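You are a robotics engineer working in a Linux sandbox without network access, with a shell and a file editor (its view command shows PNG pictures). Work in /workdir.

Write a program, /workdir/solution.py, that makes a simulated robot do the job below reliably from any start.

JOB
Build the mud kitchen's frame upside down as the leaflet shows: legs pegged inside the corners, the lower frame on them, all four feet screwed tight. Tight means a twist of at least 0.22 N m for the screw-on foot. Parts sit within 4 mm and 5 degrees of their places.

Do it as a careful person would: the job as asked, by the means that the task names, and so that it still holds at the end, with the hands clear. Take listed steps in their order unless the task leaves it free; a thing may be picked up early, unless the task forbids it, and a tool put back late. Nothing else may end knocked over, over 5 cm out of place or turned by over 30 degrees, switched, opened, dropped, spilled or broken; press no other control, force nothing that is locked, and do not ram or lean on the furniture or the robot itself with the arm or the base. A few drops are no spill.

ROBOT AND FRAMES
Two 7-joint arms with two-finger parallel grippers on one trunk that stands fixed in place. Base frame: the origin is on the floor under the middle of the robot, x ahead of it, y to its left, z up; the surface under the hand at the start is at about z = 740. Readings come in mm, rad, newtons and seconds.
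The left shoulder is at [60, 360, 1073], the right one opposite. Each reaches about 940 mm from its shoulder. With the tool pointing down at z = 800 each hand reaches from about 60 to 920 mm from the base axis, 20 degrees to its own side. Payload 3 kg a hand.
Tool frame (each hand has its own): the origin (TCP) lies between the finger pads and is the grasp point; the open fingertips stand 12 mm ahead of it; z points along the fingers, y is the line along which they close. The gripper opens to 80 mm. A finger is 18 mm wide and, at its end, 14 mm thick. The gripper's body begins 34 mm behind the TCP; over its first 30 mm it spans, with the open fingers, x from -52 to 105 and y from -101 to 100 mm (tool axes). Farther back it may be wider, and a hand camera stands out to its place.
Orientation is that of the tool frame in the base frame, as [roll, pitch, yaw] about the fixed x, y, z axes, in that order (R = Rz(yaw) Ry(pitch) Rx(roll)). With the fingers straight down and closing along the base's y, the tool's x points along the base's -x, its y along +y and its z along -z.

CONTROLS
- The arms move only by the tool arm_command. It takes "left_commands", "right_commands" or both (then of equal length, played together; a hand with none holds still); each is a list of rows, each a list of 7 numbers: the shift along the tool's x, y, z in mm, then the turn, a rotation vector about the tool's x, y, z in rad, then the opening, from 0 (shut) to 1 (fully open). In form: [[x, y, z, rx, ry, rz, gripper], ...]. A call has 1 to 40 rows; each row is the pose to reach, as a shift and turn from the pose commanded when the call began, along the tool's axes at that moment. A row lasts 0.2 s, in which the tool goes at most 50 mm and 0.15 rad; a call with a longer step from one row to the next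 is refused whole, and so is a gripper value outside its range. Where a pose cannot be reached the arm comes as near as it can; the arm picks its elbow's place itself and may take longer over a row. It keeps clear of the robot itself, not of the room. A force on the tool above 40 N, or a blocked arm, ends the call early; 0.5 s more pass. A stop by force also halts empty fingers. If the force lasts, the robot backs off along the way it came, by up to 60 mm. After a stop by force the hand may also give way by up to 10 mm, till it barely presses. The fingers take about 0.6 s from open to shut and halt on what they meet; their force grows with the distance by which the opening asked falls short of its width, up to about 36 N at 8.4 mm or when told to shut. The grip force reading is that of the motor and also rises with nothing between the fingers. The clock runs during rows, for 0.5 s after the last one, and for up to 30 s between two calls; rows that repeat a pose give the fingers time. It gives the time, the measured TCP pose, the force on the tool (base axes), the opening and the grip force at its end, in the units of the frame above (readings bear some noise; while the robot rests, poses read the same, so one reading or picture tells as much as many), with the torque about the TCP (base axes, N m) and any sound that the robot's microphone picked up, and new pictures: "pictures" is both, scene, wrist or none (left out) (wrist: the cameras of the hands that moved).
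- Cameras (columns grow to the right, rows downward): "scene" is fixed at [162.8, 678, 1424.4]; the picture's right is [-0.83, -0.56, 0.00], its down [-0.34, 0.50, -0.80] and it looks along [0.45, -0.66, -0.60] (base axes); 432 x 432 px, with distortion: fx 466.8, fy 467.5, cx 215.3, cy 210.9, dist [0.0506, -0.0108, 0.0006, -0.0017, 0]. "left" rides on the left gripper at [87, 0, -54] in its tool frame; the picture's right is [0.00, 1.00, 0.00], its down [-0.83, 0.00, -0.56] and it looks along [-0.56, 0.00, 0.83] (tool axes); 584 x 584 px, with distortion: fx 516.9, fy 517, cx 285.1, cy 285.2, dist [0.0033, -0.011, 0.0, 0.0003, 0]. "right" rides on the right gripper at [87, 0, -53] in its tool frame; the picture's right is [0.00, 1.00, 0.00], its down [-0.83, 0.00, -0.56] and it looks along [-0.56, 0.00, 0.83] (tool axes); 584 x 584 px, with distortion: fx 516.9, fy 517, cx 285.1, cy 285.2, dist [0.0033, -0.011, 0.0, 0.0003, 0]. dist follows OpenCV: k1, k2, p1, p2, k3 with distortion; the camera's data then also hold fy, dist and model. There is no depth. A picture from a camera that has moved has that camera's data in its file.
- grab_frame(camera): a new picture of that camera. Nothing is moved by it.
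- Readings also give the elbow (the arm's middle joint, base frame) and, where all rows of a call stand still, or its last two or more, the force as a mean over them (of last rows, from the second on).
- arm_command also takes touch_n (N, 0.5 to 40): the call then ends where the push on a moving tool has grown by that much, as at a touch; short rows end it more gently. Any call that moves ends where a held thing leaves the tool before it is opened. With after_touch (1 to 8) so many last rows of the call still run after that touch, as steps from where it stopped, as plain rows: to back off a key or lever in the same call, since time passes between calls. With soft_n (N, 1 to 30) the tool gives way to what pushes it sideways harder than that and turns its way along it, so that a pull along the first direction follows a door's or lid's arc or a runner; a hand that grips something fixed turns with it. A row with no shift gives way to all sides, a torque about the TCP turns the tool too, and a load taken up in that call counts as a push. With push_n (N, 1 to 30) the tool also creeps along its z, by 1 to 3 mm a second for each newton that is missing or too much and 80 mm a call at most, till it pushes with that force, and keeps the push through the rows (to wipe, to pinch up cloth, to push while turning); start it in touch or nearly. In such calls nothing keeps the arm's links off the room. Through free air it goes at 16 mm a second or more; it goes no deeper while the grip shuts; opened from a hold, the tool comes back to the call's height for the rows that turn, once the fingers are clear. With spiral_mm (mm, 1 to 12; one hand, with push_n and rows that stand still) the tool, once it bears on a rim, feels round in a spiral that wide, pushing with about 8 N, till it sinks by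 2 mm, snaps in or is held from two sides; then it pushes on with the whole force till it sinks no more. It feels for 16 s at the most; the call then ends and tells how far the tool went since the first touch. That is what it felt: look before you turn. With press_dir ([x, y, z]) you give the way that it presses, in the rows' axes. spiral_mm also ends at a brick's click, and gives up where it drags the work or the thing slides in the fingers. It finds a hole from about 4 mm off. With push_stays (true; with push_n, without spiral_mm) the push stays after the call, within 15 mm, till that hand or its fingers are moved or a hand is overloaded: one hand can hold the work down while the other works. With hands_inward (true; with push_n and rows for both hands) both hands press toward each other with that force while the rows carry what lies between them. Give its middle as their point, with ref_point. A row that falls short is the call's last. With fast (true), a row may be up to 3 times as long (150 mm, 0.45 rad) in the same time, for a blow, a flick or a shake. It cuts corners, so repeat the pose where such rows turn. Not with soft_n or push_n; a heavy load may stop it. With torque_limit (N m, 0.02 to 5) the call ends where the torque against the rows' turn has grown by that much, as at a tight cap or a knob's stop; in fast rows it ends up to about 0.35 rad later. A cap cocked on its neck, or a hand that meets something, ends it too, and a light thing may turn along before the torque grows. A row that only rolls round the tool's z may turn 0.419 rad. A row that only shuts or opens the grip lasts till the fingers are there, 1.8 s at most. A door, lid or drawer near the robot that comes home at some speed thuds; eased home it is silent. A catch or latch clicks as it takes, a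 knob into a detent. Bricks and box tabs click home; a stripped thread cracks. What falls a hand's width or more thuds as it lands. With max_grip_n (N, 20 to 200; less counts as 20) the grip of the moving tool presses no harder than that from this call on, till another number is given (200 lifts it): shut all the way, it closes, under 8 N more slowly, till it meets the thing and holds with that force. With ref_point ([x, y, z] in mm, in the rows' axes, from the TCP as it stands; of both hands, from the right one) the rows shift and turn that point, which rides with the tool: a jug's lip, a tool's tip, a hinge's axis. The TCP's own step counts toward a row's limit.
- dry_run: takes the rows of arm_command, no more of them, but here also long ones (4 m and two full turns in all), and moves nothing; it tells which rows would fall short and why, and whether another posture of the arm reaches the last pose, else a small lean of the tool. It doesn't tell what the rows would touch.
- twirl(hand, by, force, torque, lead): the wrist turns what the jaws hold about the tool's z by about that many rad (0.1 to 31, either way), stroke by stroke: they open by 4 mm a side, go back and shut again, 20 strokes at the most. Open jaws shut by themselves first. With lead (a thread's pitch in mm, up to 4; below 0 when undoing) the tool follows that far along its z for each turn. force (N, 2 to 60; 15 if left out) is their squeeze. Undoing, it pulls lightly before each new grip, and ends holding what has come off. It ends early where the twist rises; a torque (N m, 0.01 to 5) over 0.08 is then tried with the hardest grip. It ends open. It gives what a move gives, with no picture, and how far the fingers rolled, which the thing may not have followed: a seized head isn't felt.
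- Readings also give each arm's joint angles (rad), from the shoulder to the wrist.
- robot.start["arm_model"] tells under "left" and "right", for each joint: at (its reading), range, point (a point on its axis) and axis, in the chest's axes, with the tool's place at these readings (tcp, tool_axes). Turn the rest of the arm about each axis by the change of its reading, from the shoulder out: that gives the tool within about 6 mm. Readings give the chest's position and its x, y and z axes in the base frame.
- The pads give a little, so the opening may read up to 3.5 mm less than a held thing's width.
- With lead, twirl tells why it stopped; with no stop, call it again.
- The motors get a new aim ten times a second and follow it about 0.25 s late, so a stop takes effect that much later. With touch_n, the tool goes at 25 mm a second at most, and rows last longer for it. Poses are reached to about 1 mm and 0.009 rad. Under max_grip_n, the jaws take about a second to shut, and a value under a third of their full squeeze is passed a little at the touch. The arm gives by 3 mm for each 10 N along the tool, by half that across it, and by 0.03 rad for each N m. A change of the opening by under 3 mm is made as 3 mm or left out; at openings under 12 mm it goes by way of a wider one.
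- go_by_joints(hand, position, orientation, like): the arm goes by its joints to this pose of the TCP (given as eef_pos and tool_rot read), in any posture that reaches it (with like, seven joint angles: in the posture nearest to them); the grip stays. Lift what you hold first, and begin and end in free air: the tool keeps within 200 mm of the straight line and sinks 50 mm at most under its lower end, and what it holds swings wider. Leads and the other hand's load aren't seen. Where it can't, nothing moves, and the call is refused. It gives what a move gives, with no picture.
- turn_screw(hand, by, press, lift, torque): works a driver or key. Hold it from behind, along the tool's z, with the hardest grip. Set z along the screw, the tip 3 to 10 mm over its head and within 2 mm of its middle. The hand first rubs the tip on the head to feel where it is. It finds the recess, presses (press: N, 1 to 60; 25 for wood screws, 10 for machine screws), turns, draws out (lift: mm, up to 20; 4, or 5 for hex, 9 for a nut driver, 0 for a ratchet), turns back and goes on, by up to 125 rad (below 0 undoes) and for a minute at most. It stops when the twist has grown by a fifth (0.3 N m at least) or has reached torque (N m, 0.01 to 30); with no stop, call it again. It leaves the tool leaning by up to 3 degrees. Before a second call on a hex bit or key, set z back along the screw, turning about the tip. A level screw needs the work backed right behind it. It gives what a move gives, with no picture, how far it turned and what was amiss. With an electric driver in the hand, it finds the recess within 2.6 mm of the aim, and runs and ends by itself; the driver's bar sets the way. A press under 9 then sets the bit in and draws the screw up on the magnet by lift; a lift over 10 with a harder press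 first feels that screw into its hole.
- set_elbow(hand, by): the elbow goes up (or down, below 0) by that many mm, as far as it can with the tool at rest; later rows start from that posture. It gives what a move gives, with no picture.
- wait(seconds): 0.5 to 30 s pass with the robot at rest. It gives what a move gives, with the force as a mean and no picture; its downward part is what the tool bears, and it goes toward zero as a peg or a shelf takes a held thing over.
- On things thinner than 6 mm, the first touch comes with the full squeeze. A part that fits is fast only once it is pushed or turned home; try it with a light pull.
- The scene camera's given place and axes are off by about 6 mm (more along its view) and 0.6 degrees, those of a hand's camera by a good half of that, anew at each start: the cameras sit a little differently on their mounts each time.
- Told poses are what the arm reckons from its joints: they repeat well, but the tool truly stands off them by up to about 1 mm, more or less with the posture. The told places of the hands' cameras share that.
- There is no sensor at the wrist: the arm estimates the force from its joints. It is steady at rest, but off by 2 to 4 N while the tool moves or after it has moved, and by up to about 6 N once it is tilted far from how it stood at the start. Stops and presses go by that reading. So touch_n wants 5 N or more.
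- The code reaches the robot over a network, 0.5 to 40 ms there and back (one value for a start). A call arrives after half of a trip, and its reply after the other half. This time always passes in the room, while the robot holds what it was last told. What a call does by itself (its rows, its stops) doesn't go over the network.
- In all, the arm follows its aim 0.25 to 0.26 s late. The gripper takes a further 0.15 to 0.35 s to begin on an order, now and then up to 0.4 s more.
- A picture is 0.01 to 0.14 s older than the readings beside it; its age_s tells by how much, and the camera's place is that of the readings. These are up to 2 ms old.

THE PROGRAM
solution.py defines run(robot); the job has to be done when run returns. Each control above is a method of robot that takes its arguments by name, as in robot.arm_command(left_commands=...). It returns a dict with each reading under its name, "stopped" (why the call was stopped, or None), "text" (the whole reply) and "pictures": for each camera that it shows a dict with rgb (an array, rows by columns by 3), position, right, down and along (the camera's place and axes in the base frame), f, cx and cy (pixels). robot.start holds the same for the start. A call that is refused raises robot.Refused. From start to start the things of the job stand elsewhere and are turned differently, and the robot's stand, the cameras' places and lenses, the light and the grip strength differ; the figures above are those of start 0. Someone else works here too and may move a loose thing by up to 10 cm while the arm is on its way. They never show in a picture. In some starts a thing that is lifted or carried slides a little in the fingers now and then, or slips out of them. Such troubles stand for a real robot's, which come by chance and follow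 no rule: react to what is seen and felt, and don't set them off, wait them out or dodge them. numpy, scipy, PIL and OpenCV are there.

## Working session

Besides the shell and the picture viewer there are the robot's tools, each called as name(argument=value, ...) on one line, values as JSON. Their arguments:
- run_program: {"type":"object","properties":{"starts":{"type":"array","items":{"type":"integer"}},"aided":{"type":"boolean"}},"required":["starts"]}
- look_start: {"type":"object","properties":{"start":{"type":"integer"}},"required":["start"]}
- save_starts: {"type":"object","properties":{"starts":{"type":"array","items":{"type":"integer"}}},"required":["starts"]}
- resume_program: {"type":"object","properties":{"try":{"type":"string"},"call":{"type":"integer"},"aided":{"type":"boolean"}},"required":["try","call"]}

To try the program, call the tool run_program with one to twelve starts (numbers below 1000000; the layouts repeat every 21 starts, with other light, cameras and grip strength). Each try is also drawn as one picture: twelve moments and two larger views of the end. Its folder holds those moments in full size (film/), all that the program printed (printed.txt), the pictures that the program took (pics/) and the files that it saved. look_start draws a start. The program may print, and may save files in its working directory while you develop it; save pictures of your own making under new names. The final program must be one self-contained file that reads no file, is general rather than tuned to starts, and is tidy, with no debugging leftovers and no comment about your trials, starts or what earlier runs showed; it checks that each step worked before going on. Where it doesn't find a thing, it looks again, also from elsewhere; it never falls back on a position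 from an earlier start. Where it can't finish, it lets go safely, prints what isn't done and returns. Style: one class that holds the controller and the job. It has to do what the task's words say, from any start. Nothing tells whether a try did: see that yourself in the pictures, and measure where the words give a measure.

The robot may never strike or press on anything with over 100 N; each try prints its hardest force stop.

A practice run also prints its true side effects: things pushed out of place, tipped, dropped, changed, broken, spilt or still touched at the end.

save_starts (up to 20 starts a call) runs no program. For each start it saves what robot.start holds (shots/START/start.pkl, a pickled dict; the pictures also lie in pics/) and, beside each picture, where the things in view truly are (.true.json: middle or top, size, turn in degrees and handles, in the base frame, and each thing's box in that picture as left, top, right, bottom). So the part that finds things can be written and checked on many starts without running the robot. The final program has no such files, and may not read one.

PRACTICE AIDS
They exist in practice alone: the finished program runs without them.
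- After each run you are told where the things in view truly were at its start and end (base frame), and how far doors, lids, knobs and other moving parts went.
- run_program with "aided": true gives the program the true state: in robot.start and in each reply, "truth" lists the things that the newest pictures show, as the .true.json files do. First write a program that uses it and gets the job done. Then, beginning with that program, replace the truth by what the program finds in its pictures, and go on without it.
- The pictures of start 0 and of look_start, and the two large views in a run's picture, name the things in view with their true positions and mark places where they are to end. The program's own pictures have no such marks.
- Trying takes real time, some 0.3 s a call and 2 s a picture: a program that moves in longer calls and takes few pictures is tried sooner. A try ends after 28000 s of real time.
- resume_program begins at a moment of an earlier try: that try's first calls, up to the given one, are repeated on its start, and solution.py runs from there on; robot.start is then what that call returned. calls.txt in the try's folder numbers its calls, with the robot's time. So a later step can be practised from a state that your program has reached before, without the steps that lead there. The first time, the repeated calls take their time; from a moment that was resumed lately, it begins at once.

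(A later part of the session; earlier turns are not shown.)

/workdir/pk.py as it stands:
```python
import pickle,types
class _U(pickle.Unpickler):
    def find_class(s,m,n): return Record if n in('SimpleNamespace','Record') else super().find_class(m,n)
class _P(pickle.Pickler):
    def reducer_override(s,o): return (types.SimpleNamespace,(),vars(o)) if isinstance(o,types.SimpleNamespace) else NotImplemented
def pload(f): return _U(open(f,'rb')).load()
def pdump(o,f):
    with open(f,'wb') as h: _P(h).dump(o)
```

```bash
cd /workdir; wc -l src/*.py devtail.py; cat src/00_head.py src/10_motion.py
```

```text
  291 src/00_head.py
  214 src/10_motion.py
  185 src/20_vision.py
  238 src/30_find.py
  242 src/40_plan.py
  184 src/50_handle.py
  240 src/60_job.py
   20 src/70_run.py
   65 devtail.py
 1679 total
"""Builds the mud kitchen's frame upside down: legs, pegs, long rails, short rails, feet.

Lengths are in mm and angles in rad. A pose is a place p and a rotation matrix R in the base frame.
Parts are found in the hand cameras' pictures by colour, and measured by fitting their edges.
"""
import functools
import itertools
from types import SimpleNamespace

import cv2
import numpy as np
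from scipy import ndimage
from scipy.optimize import linear_sum_assignment
from scipy.spatial.transform import Rotation

HANDS = ('left', 'right')
SENSE = {'left': -1, 'right': 1}
X, Y, Z = np.eye(3)
DOWN = np.diag([-1.0, 1.0, -1.0])
DEG = np.pi / 180
NOTHING = np.zeros((0, 5, 3))

TABLE = 740.0
FRAME_TOP, FRAME_FLOOR = 66.0, 10.0
SOCKET_X, SOCKET_Y = 148.5, 88.5
LEG_WOOD, LEG_TIP, LEG_HOLE = 170.0, 199.0, 30.0
PEG_HEAD, PEG_SHAFT = 27.3, 56.0
FOOT_HEIGHT, THREAD_PITCH = 20.3, 1.25
RAIL_LEVEL, RAIL_GRIP = 189.0, 61.0
FRAME_LIFT = 32.0
RAIL_HALF = {'long rail': SOCKET_X + 15, 'short rail': SOCKET_Y + 15}

UPPER_ARM, FOREARM, FOREARM_BEND, WRIST_OFFSET, HAND_LENGTH = 326.6, 392.8, 0.2116, 88.0, 207.0
SPANS = 250.0, UPPER_ARM + FOREARM - 8


class Record(SimpleNamespace):
    """Named values. Two records are equal only if they are the same one."""

    __eq__, __ne__, __hash__ = object.__eq__, object.__ne__, object.__hash__


def turn(vector):
    return Rotation.from_rotvec(vector).as_matrix()


def turn_of(R):
    return Rotation.from_matrix(R).as_rotvec()


def unit(v):
    return v / np.maximum(np.linalg.norm(v, axis=-1, keepdims=True), 1e-9)


def wrap(angle, period=2 * np.pi):
    return (angle + period / 2) % period - period / 2


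def heading(v):
    return np.arctan2(v[1], v[0])


def pose_in(outer, p, R):
    """Poses given in the frame of something, in the base frame."""
    return outer.p + p @ outer.R.T, outer.R @ R


def aim(yaw, tilt=0.0):
    """The tool pointing down, turned by yaw, with its tip swung by tilt away from its camera."""
    return turn(Z * yaw) @ turn(-Y * tilt) @ DOWN


def prism(outline, low, high, axis=2, smooth=False):
    """A convex solid: a counter-clockwise outline drawn out along an axis."""
    outline = np.asarray(outline, float)
    count = len(outline)
    corners = np.vstack([np.c_[outline, np.full(count, end)] for end in (low, high)])
    along = np.roll(outline, -1, 0) - outline
    normals = np.vstack([unit(np.c_[along[:, 1], -along[:, 0], np.zeros(count)]), -Z, Z])
    corners, normals = np.roll(corners, axis + 1, 1), np.roll(normals, axis + 1, 1)
    return Record(corners=corners, normals=normals, offsets=(corners @ normals.T).max(0), smooth=smooth)


def box(xs, ys, zs):
    (x0, x1), (y0, y1) = sorted(xs), sorted(ys)
    return prism([(x0, y0), (x1, y0), (x1, y1), (x0, y1)], *sorted(zs))


def rod(radius, low, high, axis=2, sides=16):
    angles = (np.arange(sides) + 0.5) * 2 * np.pi / sides
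    outline = np.c_[np.cos(angles), np.sin(angles)] * radius / (np.cos(np.pi / sides) if sides < 16 else 0.99)
    return prism(outline, low, high, axis, smooth=sides >= 16)


def depth_in(solids, points):
    """How deep each point lies in the solids; below zero outside them."""
    return np.max([(s.offsets - points @ s.normals.T).min(-1) for s in solids], 0)


def blocks_of(solids):
    """The solids' bounding blocks. A block is 5 rows: its three axes, its middle and its half sizes."""
    bounds = [(s.corners.min(0), s.corners.max(0)) for s in solids]
    return np.array([np.vstack([np.eye(3), (low + high) / 2, (high - low) / 2]) for low, high in bounds])


def blocks_at(blocks, p, R):
    """The blocks carried to one pose or to many."""
    moved = blocks[:, :4] @ np.swapaxes(R, -1, -2)[..., None, :, :]
    moved[..., 3, :] += p[..., None, :]
    return np.concatenate([moved, np.broadcast_to(blocks[:, 4:], moved[..., :1, :].shape)], -2)


def gaps(moving, fixed, far=60.0):
    """For each set of moving blocks, how near it comes to the fixed ones; below zero if they overlap."""
    if len(moving) > 150:
        return np.concatenate([gaps(moving[i:i + 150], fixed, far) for i in range(0, len(moving), 150)])
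    offset = fixed[:, 3] - moving[:, :, None, 3]
    spans = [(np.abs(b[..., :3, :]) * b[..., 4, :, None]).sum(-2) for b in (moving, fixed)]
    i, j, k = np.nonzero((np.abs(offset) - spans[0][:, :, None] - spans[1]).max(-1) < far)
    a, b = moving[i, j], fixed[k]
    crossed = np.cross(a[:, :3, None], b[:, None, :3]).reshape(-1, 9, 3)
    axes = np.concatenate([a[:, :3], b[:, :3], unit(crossed)], 1)
    extent = sum((np.abs(axes @ c[:, :3].transpose(0, 2, 1)) * c[:, None, 4]).sum(2) for c in (a, b))
    apart = np.abs((axes * offset[i, j, k][:, None]).sum(2)) - extent
    apart[np.linalg.norm(axes, axis=2) < 0.5] = -np.inf
    result = np.full(len(moving), far)
    np.minimum.at(result, i, apart.max(1))
    return result


def shape(solids, holes=(), step=5.0):
    """The solids with sample points on their outer edges and on the rims of their holes."""
    samples = []
    for solid in solids:
        count = len(solid.corners) // 2
        for i in range(count):
            j = (i + 1) % count
            edges = [(i, j, i, count), (count + i, count + j, i, count + 1)]
            if not solid.smooth:
                edges.append((j, count + j, i, j))
            for a, b, first, second in edges:
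                a, b = solid.corners[a], solid.corners[b]
                pieces = max(2, round(np.linalg.norm(b - a) / step))
                for t in (np.arange(pieces) + 0.5) / pieces:
                    samples.append([a + t * (b - a), unit(b - a), solid.normals[first], solid.normals[second]])
    samples = np.array(samples)
    points, _, first, second = samples.transpose(1, 0, 2)
    covered = [depth_in(solids, points + 0.4 * first * a + 0.4 * second * b) > 0 for a, b in ((1, -1), (-1, 1))]
    samples = list(samples[~np.any(covered, 0)])
    for centre, normal, radius in holes:
        across = np.roll(normal, 1)
        for angle in np.arange(12) * np.pi / 6:
            spoke = turn(normal * angle) @ across
            samples.append([centre + radius * spoke, np.cross(normal, spoke), normal, normal])
    corners = np.vstack([s.corners for s in solids])
    return Record(solids=solids, holes=holes, samples=np.array(samples), blocks=blocks_of(solids),
                  corners=corners, bounds=box(*zip(corners.min(0), corners.max(0))))


def part_shapes():
    signs = list(itertools.product((1, -1), repeat=2))
    walls = (FRAME_FLOOR, FRAME_TOP)
    frame = [box((-180, 180), (-120, 120), (0, FRAME_FLOOR)), box((-8, 8), (-104, 104), walls)]
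    for s in (1, -1):
        frame += [box((-180, 180), (104 * s, 120 * s), walls), box((164 * s, 180 * s), (-104, 104), walls)]
    for s, t in signs:
        frame += [box((119 * s, 164 * s), (59 * t, 73 * t), walls), box((119 * s, 133 * s), (73 * t, 104 * t), walls)]
    peg_holes = [(np.array([180 * s, SOCKET_Y * t, FRAME_FLOOR + LEG_HOLE]), X * s, 4.8) for s, t in signs]
    shapes = {
        'frame': shape(frame, peg_holes, step=8.0),
        'leg': shape([box((-15, 15), (-15, 15), (0, LEG_WOOD)), rod(4, LEG_WOOD, LEG_TIP)],
                     [(np.array([15 * s, 0, LEG_HOLE]), X * s, 4.8) for s in (1, -1)], step=4.0),
        'peg': shape([rod(10.62, -PEG_HEAD, 0, axis=0, sides=8), rod(4, 0, PEG_SHAFT - 4, axis=0),
                      rod(2, PEG_SHAFT - 0.5, PEG_SHAFT, axis=0)], step=2.5),
        'foot': shape([rod(16.9, 0, 17, sides=24), rod(15, 17, FOOT_HEIGHT, sides=24)]),
    }
    for kind, tongue in (('long rail', (-9, 0)), ('short rail', (0, 9))):
        half = RAIL_HALF[kind]
        solids = [box((31 - half, half - 31), (-15, 15), (-9, 9))]
        solids += [box((s * (half - 31), s * half), (-15, 15), tongue) for s in (1, -1)]
        holes = [(np.array([s * (half - 15), 0, z]), Z * t, 4.8) for s in (1, -1) for z, t in zip(tongue, (-1, 1))]
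        shapes[kind] = shape(solids, holes, step=4.0)
    shapes['leaflet'] = shape([prism([(1, -95), (261, 55), (260, 57), (0, -93)], -210, 210, axis=1),
                               box((-93, 95), (-210, 210), (0, 1))], step=12.0)
    board = blocks_of([box((-5, 30), (-215, 215), (5, 310))])
    shapes['leaflet'].blocks = blocks_at(board, -95 * X, turn(Y * 30 * DEG))
    return shapes


@functools.lru_cache(256)
def hand_solids(opening):
    """The two fingers and then the rest of the hand, in the tool frame."""
    half = opening / 2
    solids = [box((-9.5, 9.5), (s * half, s * (half + 15)), (-10, 12)) for s in (1, -1)]
    solids += [box((-11, 11), (s * half, s * (half + 27)), (-34, -10)) for s in (1, -1)]
    return solids + [box((-24, 24), (-101, 101), (-100, -34)), box((-53, -24), (-21, 21), (-85, -41)),
                     box((24, 100), (-17, 17), (-100, -47)), box((100, 113), (-17, 17), (-85, -53)),
                     box((-48, 48), (-92, 92), (-140, -100)), box((-50, 50), (-50, 50), (-300, -140))]


def grasp_set(kind, width, opening, fitting, fetching):
    """Tool poses in the part's frame: first those with which it can be fitted, then those that only fetch it.

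    Each group lists points, yaws and tilts. Grasps in which the hand would meet the part are left out.
    """
    groups = [list(itertools.product(*group)) for group in fitting + fetching]
    points, yaws, tilts = (np.array(column, float) for column in zip(*itertools.chain(*groups)))
    turns = np.array([aim(yaw * DEG, tilt * DEG) for yaw, tilt in zip(yaws, tilts)])
    fits = np.arange(len(points)) < sum(map(len, groups[:len(fitting)]))
    kept = fits | (gaps(blocks_at(hand_blocks(opening)[4:], points, turns), SHAPES[kind].blocks) > 3)
    aside = np.linalg.norm(points[:, :2], axis=1) if 'rail' in kind else np.abs(points[:, 2] - points[0, 2])
    cost = 0.06 * aside + 12 * DEG * np.abs(tilts - tilts[0]) * fits
    return Record(width=width, opening=opening, p=points[kept], R=turns[kept], fits=fits[kept], cost=cost[kept])


def part_grasps():
    quarters, halves, slight = range(0, 360, 90), (0, 180), range(-45, 46, 15)
    grasps = {
        'frame': grasp_set('frame', 16, 50, [([(0, 0, 52)], (90, 270), [0])], [([(0, 0, 54)], (90, 270), (-15, 15))]),
        'leg': grasp_set('leg', 29.7, 50, [([(0, 0, 168)], quarters, [0]), ([(0, 0, 165)], quarters, (-30, -15, 15, 30))],
                         [([(0, 0, 160), (0, 0, 135), (0, 0, 100)], quarters, range(-150, 151, 15))]),
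        'peg': grasp_set('peg', 21, 42, [([(-15, 0, 4.5)], [0], (20, 14))], [([(-14, 0, 2)], halves, slight)]),
        'foot': grasp_set('foot', 32.5, 50, [([(0, 0, 15.5)], range(0, 360, 15), [0])],
                          [([(0, 0, 10)], range(0, 360, 15), range(-165, 181, 15))]),
    }
    for kind, half in RAIL_HALF.items():
        inner = half - 15 - RAIL_GRIP
        grasps[kind] = grasp_set(kind, 29.6, 42, [([(-inner, 0, 6)], [0], [0]), ([(inner, 0, 6)], [180], [0])],
                                 [([(x, 0, 4) for x in np.linspace(42 - half, half - 42, 7)], halves, slight)])
    return grasps


def frame_seats():
    """Where each part belongs, in the frame's axes, and by which turns it looks the same there."""
    seats = []
    for s in (1, -1):
        seats += [('long rail', (0, SOCKET_Y * s, RAIL_LEVEL), 0, 2), ('short rail', (SOCKET_X * s, 0, RAIL_LEVEL), 90, 2)]
        for y in (SOCKET_Y, -SOCKET_Y):
            seats += [('leg', (SOCKET_X * s, y, FRAME_FLOOR), 0, 2), ('foot', (SOCKET_X * s, y, RAIL_LEVEL + 9), 0, 4),
                      ('peg', (180 * s, y, FRAME_FLOOR + LEG_HOLE), 90 + 90 * s, 1)]
    return [Record(kind=kind, p=np.array(p, float), R=turn(Z * yaw * DEG), part=None,
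                   alike=turn(Z * np.arange(count)[:, None] * 2 * np.pi / count)) for kind, p, yaw, count in seats]


class Setback(Exception):
    """A step didn't work; the text tells how."""


@functools.lru_cache(256)
def hand_blocks(opening):
    return blocks_of(hand_solids(opening))


SHAPES = part_shapes()
GRASPS = part_grasps()
BUILT = np.concatenate([blocks_of([SHAPES['frame'].bounds])]
                       + [blocks_at(SHAPES[seat.kind].blocks, seat.p, seat.R) for seat in frame_seats()])
UNKNOWN, GREEN, WOOD, RED, BLACK, PALE = range(6)
LOOKS = {'frame': [(box((-180, 180), (-120, 120), (0, FRAME_TOP)), WOOD)],
         'long rail': [(box((-163, 163), (-15, 15), (-9, 9)), WOOD)],
         'leg': [(SHAPES['leg'].solids[0], WOOD)],
         'short rail': [(box((-103, 103), (-15, 15), (-9, 9)), WOOD)],
         'peg': [(SHAPES['peg'].solids[0], RED), (rod(5, 0, PEG_SHAFT, axis=0), WOOD)],
         'foot': [(rod(17, 0, FOOT_HEIGHT), BLACK)],
         'leaflet': [(box((-95, 95), (-210, 210), (0, 20)), None)]}
CELL = 3.0
WORKSPACE = (300, 1260), (-860, 860)
ORDER = ('leg', 'peg', 'long rail', 'short rail', 'foot')
COUNT = {'frame': 1, 'long rail': 2, 'leg': 4, 'short rail': 2, 'peg': 4, 'foot': 4}
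UPRIGHT, FLIPPED, ON_SIDE, ON_FACE = turn(np.array([(0, 0, 0), (180, 0, 0), (90, 0, 0), (0, 90, 0)]) * DEG)
RESTS = {'frame': [UPRIGHT], 'long rail': [UPRIGHT, FLIPPED, ON_SIDE], 'leg': [UPRIGHT, ON_SIDE],
         'short rail': [UPRIGHT, FLIPPED, ON_SIDE], 'peg': [UPRIGHT], 'foot': [UPRIGHT, ON_SIDE]}
ON_TABLE = [5, 5, 0.1, 0.001, 0.001, 0.1]
WRIST_BLOCKS = blocks_of([box((-50, 90), (-54, 54), (-54, 54))])
FOREARM_BLOCKS = blocks_of([box((-130, 50), (30, 134), (-52, 52)), box((-270, -130), (-30, 115), (-56, 56)),
                            box((-440, -220), (-85, 85), (-60, 130))])

SURVEY = [(550, -50, 30), (350, 50, 30), (650, 50, 60), (550, 350, 60), (550, 450, -90), (650, 450, -60),
          (650, 650, -30), (400, 600, -30)]
UNSEEN = blocks_of([box((380, 1200), (-800, 800), (TABLE, TABLE + 225))])
CAMERA_PLACE, CAMERA_AXIS = np.array([86.6, 0, -53.5]), np.array([-0.562, 0, 0.827])
IN_HAND = {'frame': [1, 2, 0.5, 0.005, 0.01, 0.01], 'leg': [2, 2, 1, 0.02, 0.02, 0.02],
           'peg': [0.01, 2, 0.01, 0.0001, 0.0001, 0.0001], 'foot': [2, 2, 0.05, 0.0005, 0.0005, 0.0001],
           'long rail': [1, 2, 0.3, 0.005, 0.02, 0.03], 'short rail': [1, 2, 0.3, 0.005, 0.02, 0.03]}
SLID = [4, 2, 4, 0.02, 0.1, 0.02]
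PROBES = 2.2 * np.array([(0, 0, 0), (1, 0, 0), (-1, 0, 0), (0, 1, 0), (0, -1, 0), (1, 1, 0), (-1, -1, 0), (1, -1, 0),
                         (-1, 1, 0), (0, 2, 0), (0, -2, 0)])
STROKE, FOOT_TWIST = 5.3, 0.38
MOST_STEPS, MOST_SETBACKS = 90, 6


class Builder:
    """The controller and the job."""

    def __init__(self, robot):
        self.robot = robot
        self.now = robot.start
        self.arms = robot.start['arm_model']
        self.shoulder = {hand: np.add(self.arms[hand]['point'][0], robot.start['chest position']) for hand in HANDS}
        self.opening = {hand: self.width(hand) for hand in HANDS}
        self.mount = {hand: np.zeros(6) for hand in HANDS}
        self.bias = {hand: np.zeros(3) for hand in HANDS}
        self.held = {hand: None for hand in HANDS}
        self.table_tint = {}
        self.parts = []
        self.table_top = self.table_area = None
        self.frame = None
        self.seats = frame_seats()
        self.work_pose = None
        self.failures = []
        self.unseen = UNSEEN
        self.attempt = None

    # ---------------------------------------------------------------- readings and plain moves

    def tool(self, hand):
        return (self.now[hand + '_eef_pos'] + self.bias[hand],
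                Rotation.from_euler('xyz', self.now[hand + '_tool_rot']).as_matrix())

    def width(self, hand):
        return float(self.now[hand + '_grip_width'])

    def take(self, reply):
        """Keeps a reply's readings, and lets what the hands hold ride along."""
        self.now = reply
        for hand, part in self.held.items():
            if part is not None:
                p, R = self.tool(hand)
                part.p, part.R = p + R @ part.in_hand[0], R @ part.in_hand[1]
        return reply['stopped']

    def rows(self, hand, places, turns):
        p, R = self.tool(hand)
        opening = np.full(len(places), np.clip(self.opening[hand] / 80, 0, 1))
        return np.c_[(places - p) @ R, turn_of(R.T @ turns), opening].tolist()

    def follow(self, hand, places, turns, **options):
        """Runs through the poses, one a row. Returns why the arm stopped early, if it did."""
        while len(places):
            swing = np.linalg.norm(turn_of(self.tool(hand)[1].T @ turns[:40]), axis=1)
            count = int(np.argmax(np.r_[swing, np.inf] > 2.9))
            rows = self.rows(hand, places[:count], turns[:count])
            stopped = self.take(self.robot.arm_command(**{hand + '_commands': rows}, **options))
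            if stopped:
                return stopped
            places, turns = places[count:], turns[count:]
        return None

    @staticmethod
    def line(start, end, step=42.0, spin=0.0):
        """Poses from start to end, at most step apart; spin is the part of the turn that is about the vertical."""
        (p0, R0), (p1, R1) = start, end
        rest = turn_of(R0.T @ turn(-Z * spin) @ R1)
        count = int(max(np.linalg.norm(p1 - p0) / step, (np.linalg.norm(rest) + abs(spin)) / 0.135)) + 1
        t = np.arange(1, count + 1)[:, None] / count
        return p0 + t * (p1 - p0), turn(t * spin * Z) @ R0 @ turn(t * rest)

    def move(self, hand, p, R=None, step=42.0, **options):
        here = self.tool(hand)
        return self.follow(hand, *self.line(here, (p, here[1] if R is None else R), step), **options)

    def shift(self, hand, by, step=42.0, **options):
        return self.move(hand, self.tool(hand)[0] + by, step=step, **options)

    def set_jaws(self, hand, opening, **options):
        self.opening[hand] = opening
        return self.shift(hand, np.zeros(3), **options)

    # ---------------------------------------------------------------- reach and room

    def posture(self, hand, p, R):
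        """The elbow-up posture at one pose or many. Its slack, in mm, is below zero where the arm can't do it."""
        shoulder = self.shoulder[hand]
        z = R[..., 2]
        flange = p - HAND_LENGTH * z
        forearm = (flange - shoulder) * (1, 1, 0)
        for _ in range(8):
            out = unit(forearm - z * (forearm * z).sum(-1, keepdims=True))
            wrist = flange - WRIST_OFFSET * out
            span = np.linalg.norm(wrist - shoulder, axis=-1, keepdims=True)
            ahead = (wrist - shoulder) / span
            above = unit(Z - ahead * ahead[..., 2:])
            length = span.clip(200, UPPER_ARM + FOREARM)
            lift = np.arccos(np.clip((UPPER_ARM ** 2 + length ** 2 - FOREARM ** 2) / (2 * UPPER_ARM * length), -1, 1))
            elbow = shoulder + UPPER_ARM * (ahead * np.cos(lift) + above * np.sin(lift))
            dip = np.arcsin(UPPER_ARM * np.sin(lift) / FOREARM) - FOREARM_BEND
            forearm = ahead * np.cos(dip) - above * np.sin(dip)
        bend = np.arccos(np.clip((forearm * z).sum(-1), -1, 1))
        low, high = self.twist_range(hand)
        twist = np.arctan2((out * R[..., 1]).sum(-1), -(out * R[..., 0]).sum(-1))
        twist = wrap(twist - (low + high) / 2) + (low + high) / 2
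        span = span[..., 0]
        slack = np.min([SPANS[1] - span, span - SPANS[0], 300 * (bend - 0.25),
                        300 * (twist - low - 0.12), 300 * (high - 0.12 - twist),
                        300 * ((unit(out * (1, 1, 0)) * ahead).sum(-1) - 0.2)], 0)
        return Record(slack=slack, span=span, twist=twist, forearm=forearm, wrist=wrist, out=out,
                      azimuth=np.arctan2(out[..., 1], out[..., 0]))

    def within_reach(self, hand, p, R):
        """The place, shifted level toward or away from the shoulder as far as the arm's length asks."""
        span = self.posture(hand, p, R).span
        return p + unit((self.shoulder[hand] - p) * (1, 1, 0)) * 1.1 * (span - np.clip(span, SPANS[0] + 5, SPANS[1] - 10))

    def arm_blocks(self, hand, places, turns, opening):
        """The blocks that hand, wrist and forearm fill at these poses."""
        posture = self.posture(hand, places, turns)
        inward = np.cross(posture.out, turns[..., 2]) * SENSE[hand]
        blocks = [blocks_at(hand_blocks(round(opening)), places, turns)]
        for shape_blocks, along in ((WRIST_BLOCKS, posture.out), (FOREARM_BLOCKS, posture.forearm)):
            blocks.append(blocks_at(shape_blocks, posture.wrist, np.stack([along, inward, np.cross(along, inward)], -1)))
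        return np.concatenate(blocks, 1)

    def obstacles(self, without=(), parts=None):
        blocks = [blocks_at(SHAPES[part.kind].blocks, part.p, part.R)
                  for part in (self.parts if parts is None else parts) if part not in without]
        return np.concatenate(blocks + [NOTHING])

    def room(self, hand, places, turns):
        """How clear the arm and its load stay of all else at each of these poses."""
        other = self.other(hand)
        fixed = self.obstacles(without=[self.held[hand]])
        p, R = self.tool(other)
        fixed = np.concatenate([fixed, self.unseen, self.arm_blocks(other, p[None], R[None], self.width(other))[0]])
        moving = self.arm_blocks(hand, places, turns, max(self.width(hand), self.opening[hand]))
        part = self.held[hand]
        if part is not None:
            load = blocks_at(SHAPES[part.kind].blocks, places + turns @ part.in_hand[0], turns @ part.in_hand[1])
            moving = np.concatenate([moving, load], 1)
        return np.minimum(gaps(moving, fixed), self.headroom(moving))

    @staticmethod
    def headroom(blocks):
        """How far each set of blocks stays above the table."""
        return (blocks[..., 3, 2] - (np.abs(blocks[..., :3, 2]) * blocks[..., 4, :]).sum(-1)).min(-1) - TABLE

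    @staticmethod
    def other(hand):
        return HANDS[1 - HANDS.index(hand)]

    def twist_range(self, hand):
        return np.sort(np.multiply(self.arms[hand]['range'][6], SENSE[hand]))

    def upright(self, hand, p, twist):
        """The tool pointing down, as near to the place as the arm reaches, with the wrist rolled so."""
        p = self.within_reach(hand, p, DOWN)
        return p, turn(Z * (self.posture(hand, p, DOWN).twist - twist)) @ DOWN

    def detours(self, hand, start, goal):
        """Lists of poses that lead from start to goal, the low and direct ones first."""
        yield [start, goal]
        ends, low = (start, goal), max(start[0][2], goal[0][2])
        twists = np.clip([self.posture(hand, *end).twist for end in ends], *(self.twist_range(hand) + (0.5, -0.5)))
        for by_hub, height in itertools.product((False, True), np.arange(low, max(low + 1, 1220), 30)):
            hub = [self.upright(hand, np.array([500, -250 * SENSE[hand], height]), twist) for twist in twists] * by_hub
            first, last = ((self.within_reach(hand, np.r_[p[:2], height], R), R) for p, R in ends)
            yield [start, first, *hub, last, goal]
            if max(R[2, 2] for _, R in ends) > -0.99:
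                rise, fall = ((np.r_[p[:2], min(height, p[2] + 30)], R) for p, R in ends)
                first, last = (self.upright(hand, np.r_[p[:2], height], twist) for (p, _), twist in zip(ends, twists))
                yield [start, rise, first, *hub, last, fall, goal]

    def route(self, hand, goal):
        """The poses of a clear way from here to the goal, or None. Only near its ends may it be tight."""
        def poses(stops, step):
            pieces = [self.line(a, b, step, self.spin(hand, a, b)) for a, b in zip(stops, stops[1:])]
            return [np.concatenate(x) for x in zip(*pieces)]

        start, narrow = self.tool(hand), None
        ends = np.array([start[0], goal[0]]), np.array([start[1], goal[1]])
        near_ends = np.minimum(self.room(hand, *ends) - 1, 6)
        slack = min(0, self.posture(hand, *ends).slack.min()) - 4
        for stops in self.detours(hand, start, goal):
            places, turns = poses(stops, 12.0)
            if self.posture(hand, places, turns).slack.min() > slack:
                needed = np.min([room + 0.25 * np.linalg.norm((places - p)[:, :2], axis=1)
                                 + 25 * np.linalg.norm(turn_of(R.T @ turns), axis=1)
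                                 for room, p, R in zip(near_ends, *ends)], 0)
                room = self.room(hand, places, turns)
                if np.all(room > np.minimum(needed, 22)):
                    return poses(stops, 42.0)
                if narrow is None and np.all(room > np.minimum(needed, 9)):
                    narrow = poses(stops, 25.0)
        return narrow

    def spin(self, hand, start, end):
        """The turn about the vertical from start to end, the way round that the wrist allows."""
        a, b = self.posture(hand, *start), self.posture(hand, *end)
        expected = b.azimuth - a.azimuth - (b.twist - a.twist)
        return expected + wrap(heading(end[1][:, 1]) - heading(start[1][:, 1]) - expected)

    def travel(self, hand, p, R):
        """Goes through free air to the pose. Tells whether it got there."""
        way = self.route(hand, (p, R))
        if way is None or self.follow(hand, *way):
            return False
        here, facing = self.tool(hand)
        return np.linalg.norm(here - p) < 10 and np.linalg.norm(turn_of(facing.T @ R)) < 0.06

    def look(self, hand):
        """Takes a picture, and brings the hand's readings into line with the camera's told place."""
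        view = self.make_view(hand, self.robot.grab_frame(camera=hand)['pictures'][hand])
        p, R = self.tool(hand)
        self.bias[hand] += 0.25 * (view.told_p - p - R @ CAMERA_PLACE)
        return view
```

```bash
cd /workdir; cat src/50_handle.py
```

```text
    # ---------------------------------------------------------------- looking, taking and putting down

    @staticmethod
    def survey_pose(hand, x, y, yaw):
        side = 1 if hand == 'left' else -1
        return np.array([x, side * y, 1200.0]), aim(side * yaw * DEG)

    def go_home(self, hand):
        p, R = self.survey_pose(hand, *SURVEY[-1])
        return np.linalg.norm(self.tool(hand)[0] - p) < 30 or self.travel(hand, p, R)

    def go(self, hand, p, R):
        """Travels to the pose, with the other hand out of the way."""
        self.go_home(self.other(hand))
        arrived = self.travel(hand, p, R)
        if self.held[hand]:
            self.check_grip(hand)
        if not arrived:
            raise Setback(f"the {hand} hand didn't get through")

    def survey(self):
        """Looks the whole table over with both hands, and from other places too if something isn't found."""
        self.unseen, views = UNSEEN, []
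        for hand in sorted(HANDS, key=lambda hand: -abs(self.tool(hand)[0][1])) * 2:
            self.go_home(hand)
        for aside in (0, 60, -60):
            for hand in HANDS:
                self.opening[hand] = 80
                for x, y, yaw in SURVEY:
                    if self.travel(hand, *self.survey_pose(hand, x + aside, y - abs(aside), yaw + aside / 2)):
                        views.append(self.look(hand))
                self.go_home(hand)
            self.take_stock(views)
            if all(len(self.of_kind(kind)) == count for kind, count in COUNT.items()):
                break
        self.unseen = NOTHING
        if len(self.open_seats('leg')) < COUNT['leg']:
            self.work_pose = self.frame
        else:
            self.choose_work_pose()

    def look_at(self, hand, target, distance, tilts, yaws=np.arange(24) * 15 * DEG):
        """A view with the target in its middle, from the handiest of the given tool turns."""
        turns = np.array([aim(yaw, tilt * DEG) for tilt in tilts for yaw in yaws])
        places = target - turns @ (CAMERA_PLACE + distance * CAMERA_AXIS)
        posture = self.posture(hand, places, turns)
        cost = np.abs(posture.twist - self.posture(hand, *self.tool(hand)).twist) + np.arange(len(turns)) // len(yaws)
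        self.go_home(self.other(hand))
        usable = np.flatnonzero((posture.slack > 8) & (self.room(hand, places, turns) > 12))
        for i in usable[np.argsort(cost[usable])][:4]:
            if self.travel(hand, places[i], turns[i]):
                return self.look(hand)
        raise Setback(f"the {hand} hand didn't get a view")

    def hover(self, hand, p, R):
        """A view of a grasp, from over it."""
        self.go(hand, self.within_reach(hand, p + R @ (25, 0, -110), R), R)
        return self.look(hand)

    def recheck(self, part, view):
        """Measures a resting part anew, and makes sure that its neighbours are where they were."""
        before = part.p
        if not self.confirm(part, [view], self.parts) or np.linalg.norm(part.p - before) > 10:
            raise Setback(f"the {part.kind} isn't where it was")
        for other in self.loose():
            share, count = self.agreement(other, [view], self.parts)
            if count > 30 and share < 0.25:
                raise Setback(f"a {other.kind} isn't where it was")

    def hold(self, hand, part):
        p, R = self.tool(hand)
        part.in_hand = (part.p - p) @ R, R.T @ part.R
        self.held[hand] = part

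    def tool_for(self, hand, p, R):
        """The tool's pose that puts what it holds at this pose."""
        offset, turned = self.held[hand].in_hand
        facing = R @ turned.T
        return p - facing @ offset, facing

    def carry(self, hand, poses, step, **options):
        """Takes what the hand holds through the poses. Returns why it stopped early, if it did."""
        stops = [self.tool(hand)] + [self.tool_for(hand, *pose) for pose in poses]
        pieces = [self.line(start, end, step) for start, end in zip(stops, stops[1:])]
        stopped = self.follow(hand, *(np.concatenate(x) for x in zip(*pieces)), **options)
        self.check_grip(hand)
        return stopped

    def bring(self, hand, p, R):
        """Carries what the hand holds through free air to the pose, and returns the view from there."""
        self.go(hand, *self.tool_for(hand, p, R))
        return self.check_load(hand)

    def gripping(self, hand):
        return self.held[hand] is not None and self.width(hand) > GRASPS[self.held[hand].kind].width / 3

    def check_grip(self, hand):
        kind = self.held[hand].kind
        if abs(self.width(hand) - GRASPS[kind].width) > 4:
            raise Setback(f"the {kind} isn't between the fingers as it should be")

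    def check_load(self, hand):
        """Measures how the part sits in the fingers, and returns the view."""
        self.check_grip(hand)
        part, view, axes = self.held[hand], self.look(hand), np.kron(np.eye(2), self.tool(hand)[1])
        tries = []
        for spread in (IN_HAND[part.kind], SLID):
            tries.append(Record(kind=part.kind, p=part.p, R=part.R))
            self.fit(tries[-1:], [view], [axes @ np.diag(np.square(spread)) @ axes.T], (8, 5, 3, 2), [])
        best = tries[1] if tries[1].quality > tries[0].quality + 0.1 else tries[0]
        if best.quality < 0.4:
            raise Setback(f'the {part.kind} sits badly in the fingers')
        vars(part).update(vars(best))
        self.hold(hand, part)
        return view

    def pick(self, part, way):
        hand, table = way.hand, GRASPS[part.kind]
        self.attempt = part, hand, way.index
        self.opening[hand] = table.opening
        self.recheck(part, self.hover(hand, *pose_in(part, way.p, way.R)))
        p, R = pose_in(part, way.p, way.R)
        self.go(hand, p - 40 * R[:, 2], R)
        self.move(hand, p - 20 * R[:, 2], R, step=20)
        if self.move(hand, p, R, step=10, touch_n=12):
            raise Setback(f'the fingers met something on the way to the {part.kind}')
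        self.set_jaws(hand, 0, max_grip_n=200)
        self.hold(hand, part)
        part.origin = Record(p=part.p, R=part.R)
        self.check_grip(hand)
        self.shift(hand, FRAME_LIFT * Z, step=15)
        self.check_load(hand)

    def let_go(self, hand, back=55):
        """Opens the fingers and draws them away along their own axis."""
        self.set_jaws(hand, GRASPS[self.held[hand].kind].opening)
        self.held[hand] = None
        self.shift(hand, -back * self.tool(hand)[1][:, 2], step=25)

    def put_down(self, hand, spot):
        """Lowers the held part from just over the spot till it rests there, and checks that it does."""
        part = self.held[hand]
        self.move(hand, *self.tool_for(hand, spot.p - Z, spot.R), step=4, touch_n=10)
        grasp = self.tool(hand)
        self.let_go(hand)
        part.p, part.R = spot.p, spot.R
        self.recheck(part, self.hover(hand, *grasp))

    def free_hands(self):
        """Puts what the hands still hold back where it was taken, and raises them clear of the work."""
        for hand, part in self.held.items():
            if self.gripping(hand):
                if part.kind == 'peg' and self.clearance(part, [self.frame]) < 3:
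                    self.shift(hand, -(PEG_SHAFT + 5) * part.R[:, 0], step=8)
                self.shift(hand, 35 * Z, step=8)
                if self.travel(hand, *self.tool_for(hand, part.origin.p + 30 * Z, part.origin.R)):
                    self.put_down(hand, part.origin)
                elif self.gripping(hand):
                    self.shift(hand, (TABLE - self.tool(hand)[0][2]) * Z, step=5, touch_n=8)
                    self.let_go(hand)
            if self.held[hand]:
                self.parts.remove(part)
                self.held[hand] = None
            p, R = self.tool(hand)
            if p[2] < TABLE + 260:
                self.set_jaws(hand, min(self.width(hand) + 12, 80))
                self.shift(hand, -40 * R[:, 2], step=20)
                twist = np.clip(self.posture(hand, p, R).twist, *(self.twist_range(hand) + (0.5, -0.5)))
                self.travel(hand, *self.upright(hand, np.r_[p[:2], TABLE + 300], twist))

    def relocate(self, plan):
        """Takes a part or the frame to the planned spot."""
        part, hand, spot = plan.part, plan.way.hand, plan.spot
        frame_way = list(zip(*self.frame_way(spot)))[1:]
        self.pick(part, plan.way)
        if part is self.frame:
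            self.carry(hand, frame_way, 42)
            self.check_load(hand)
        else:
            self.bring(hand, spot.p + 30 * Z, spot.R)
        self.put_down(hand, spot)
        if part is self.frame:
            self.work_pose = self.frame
```

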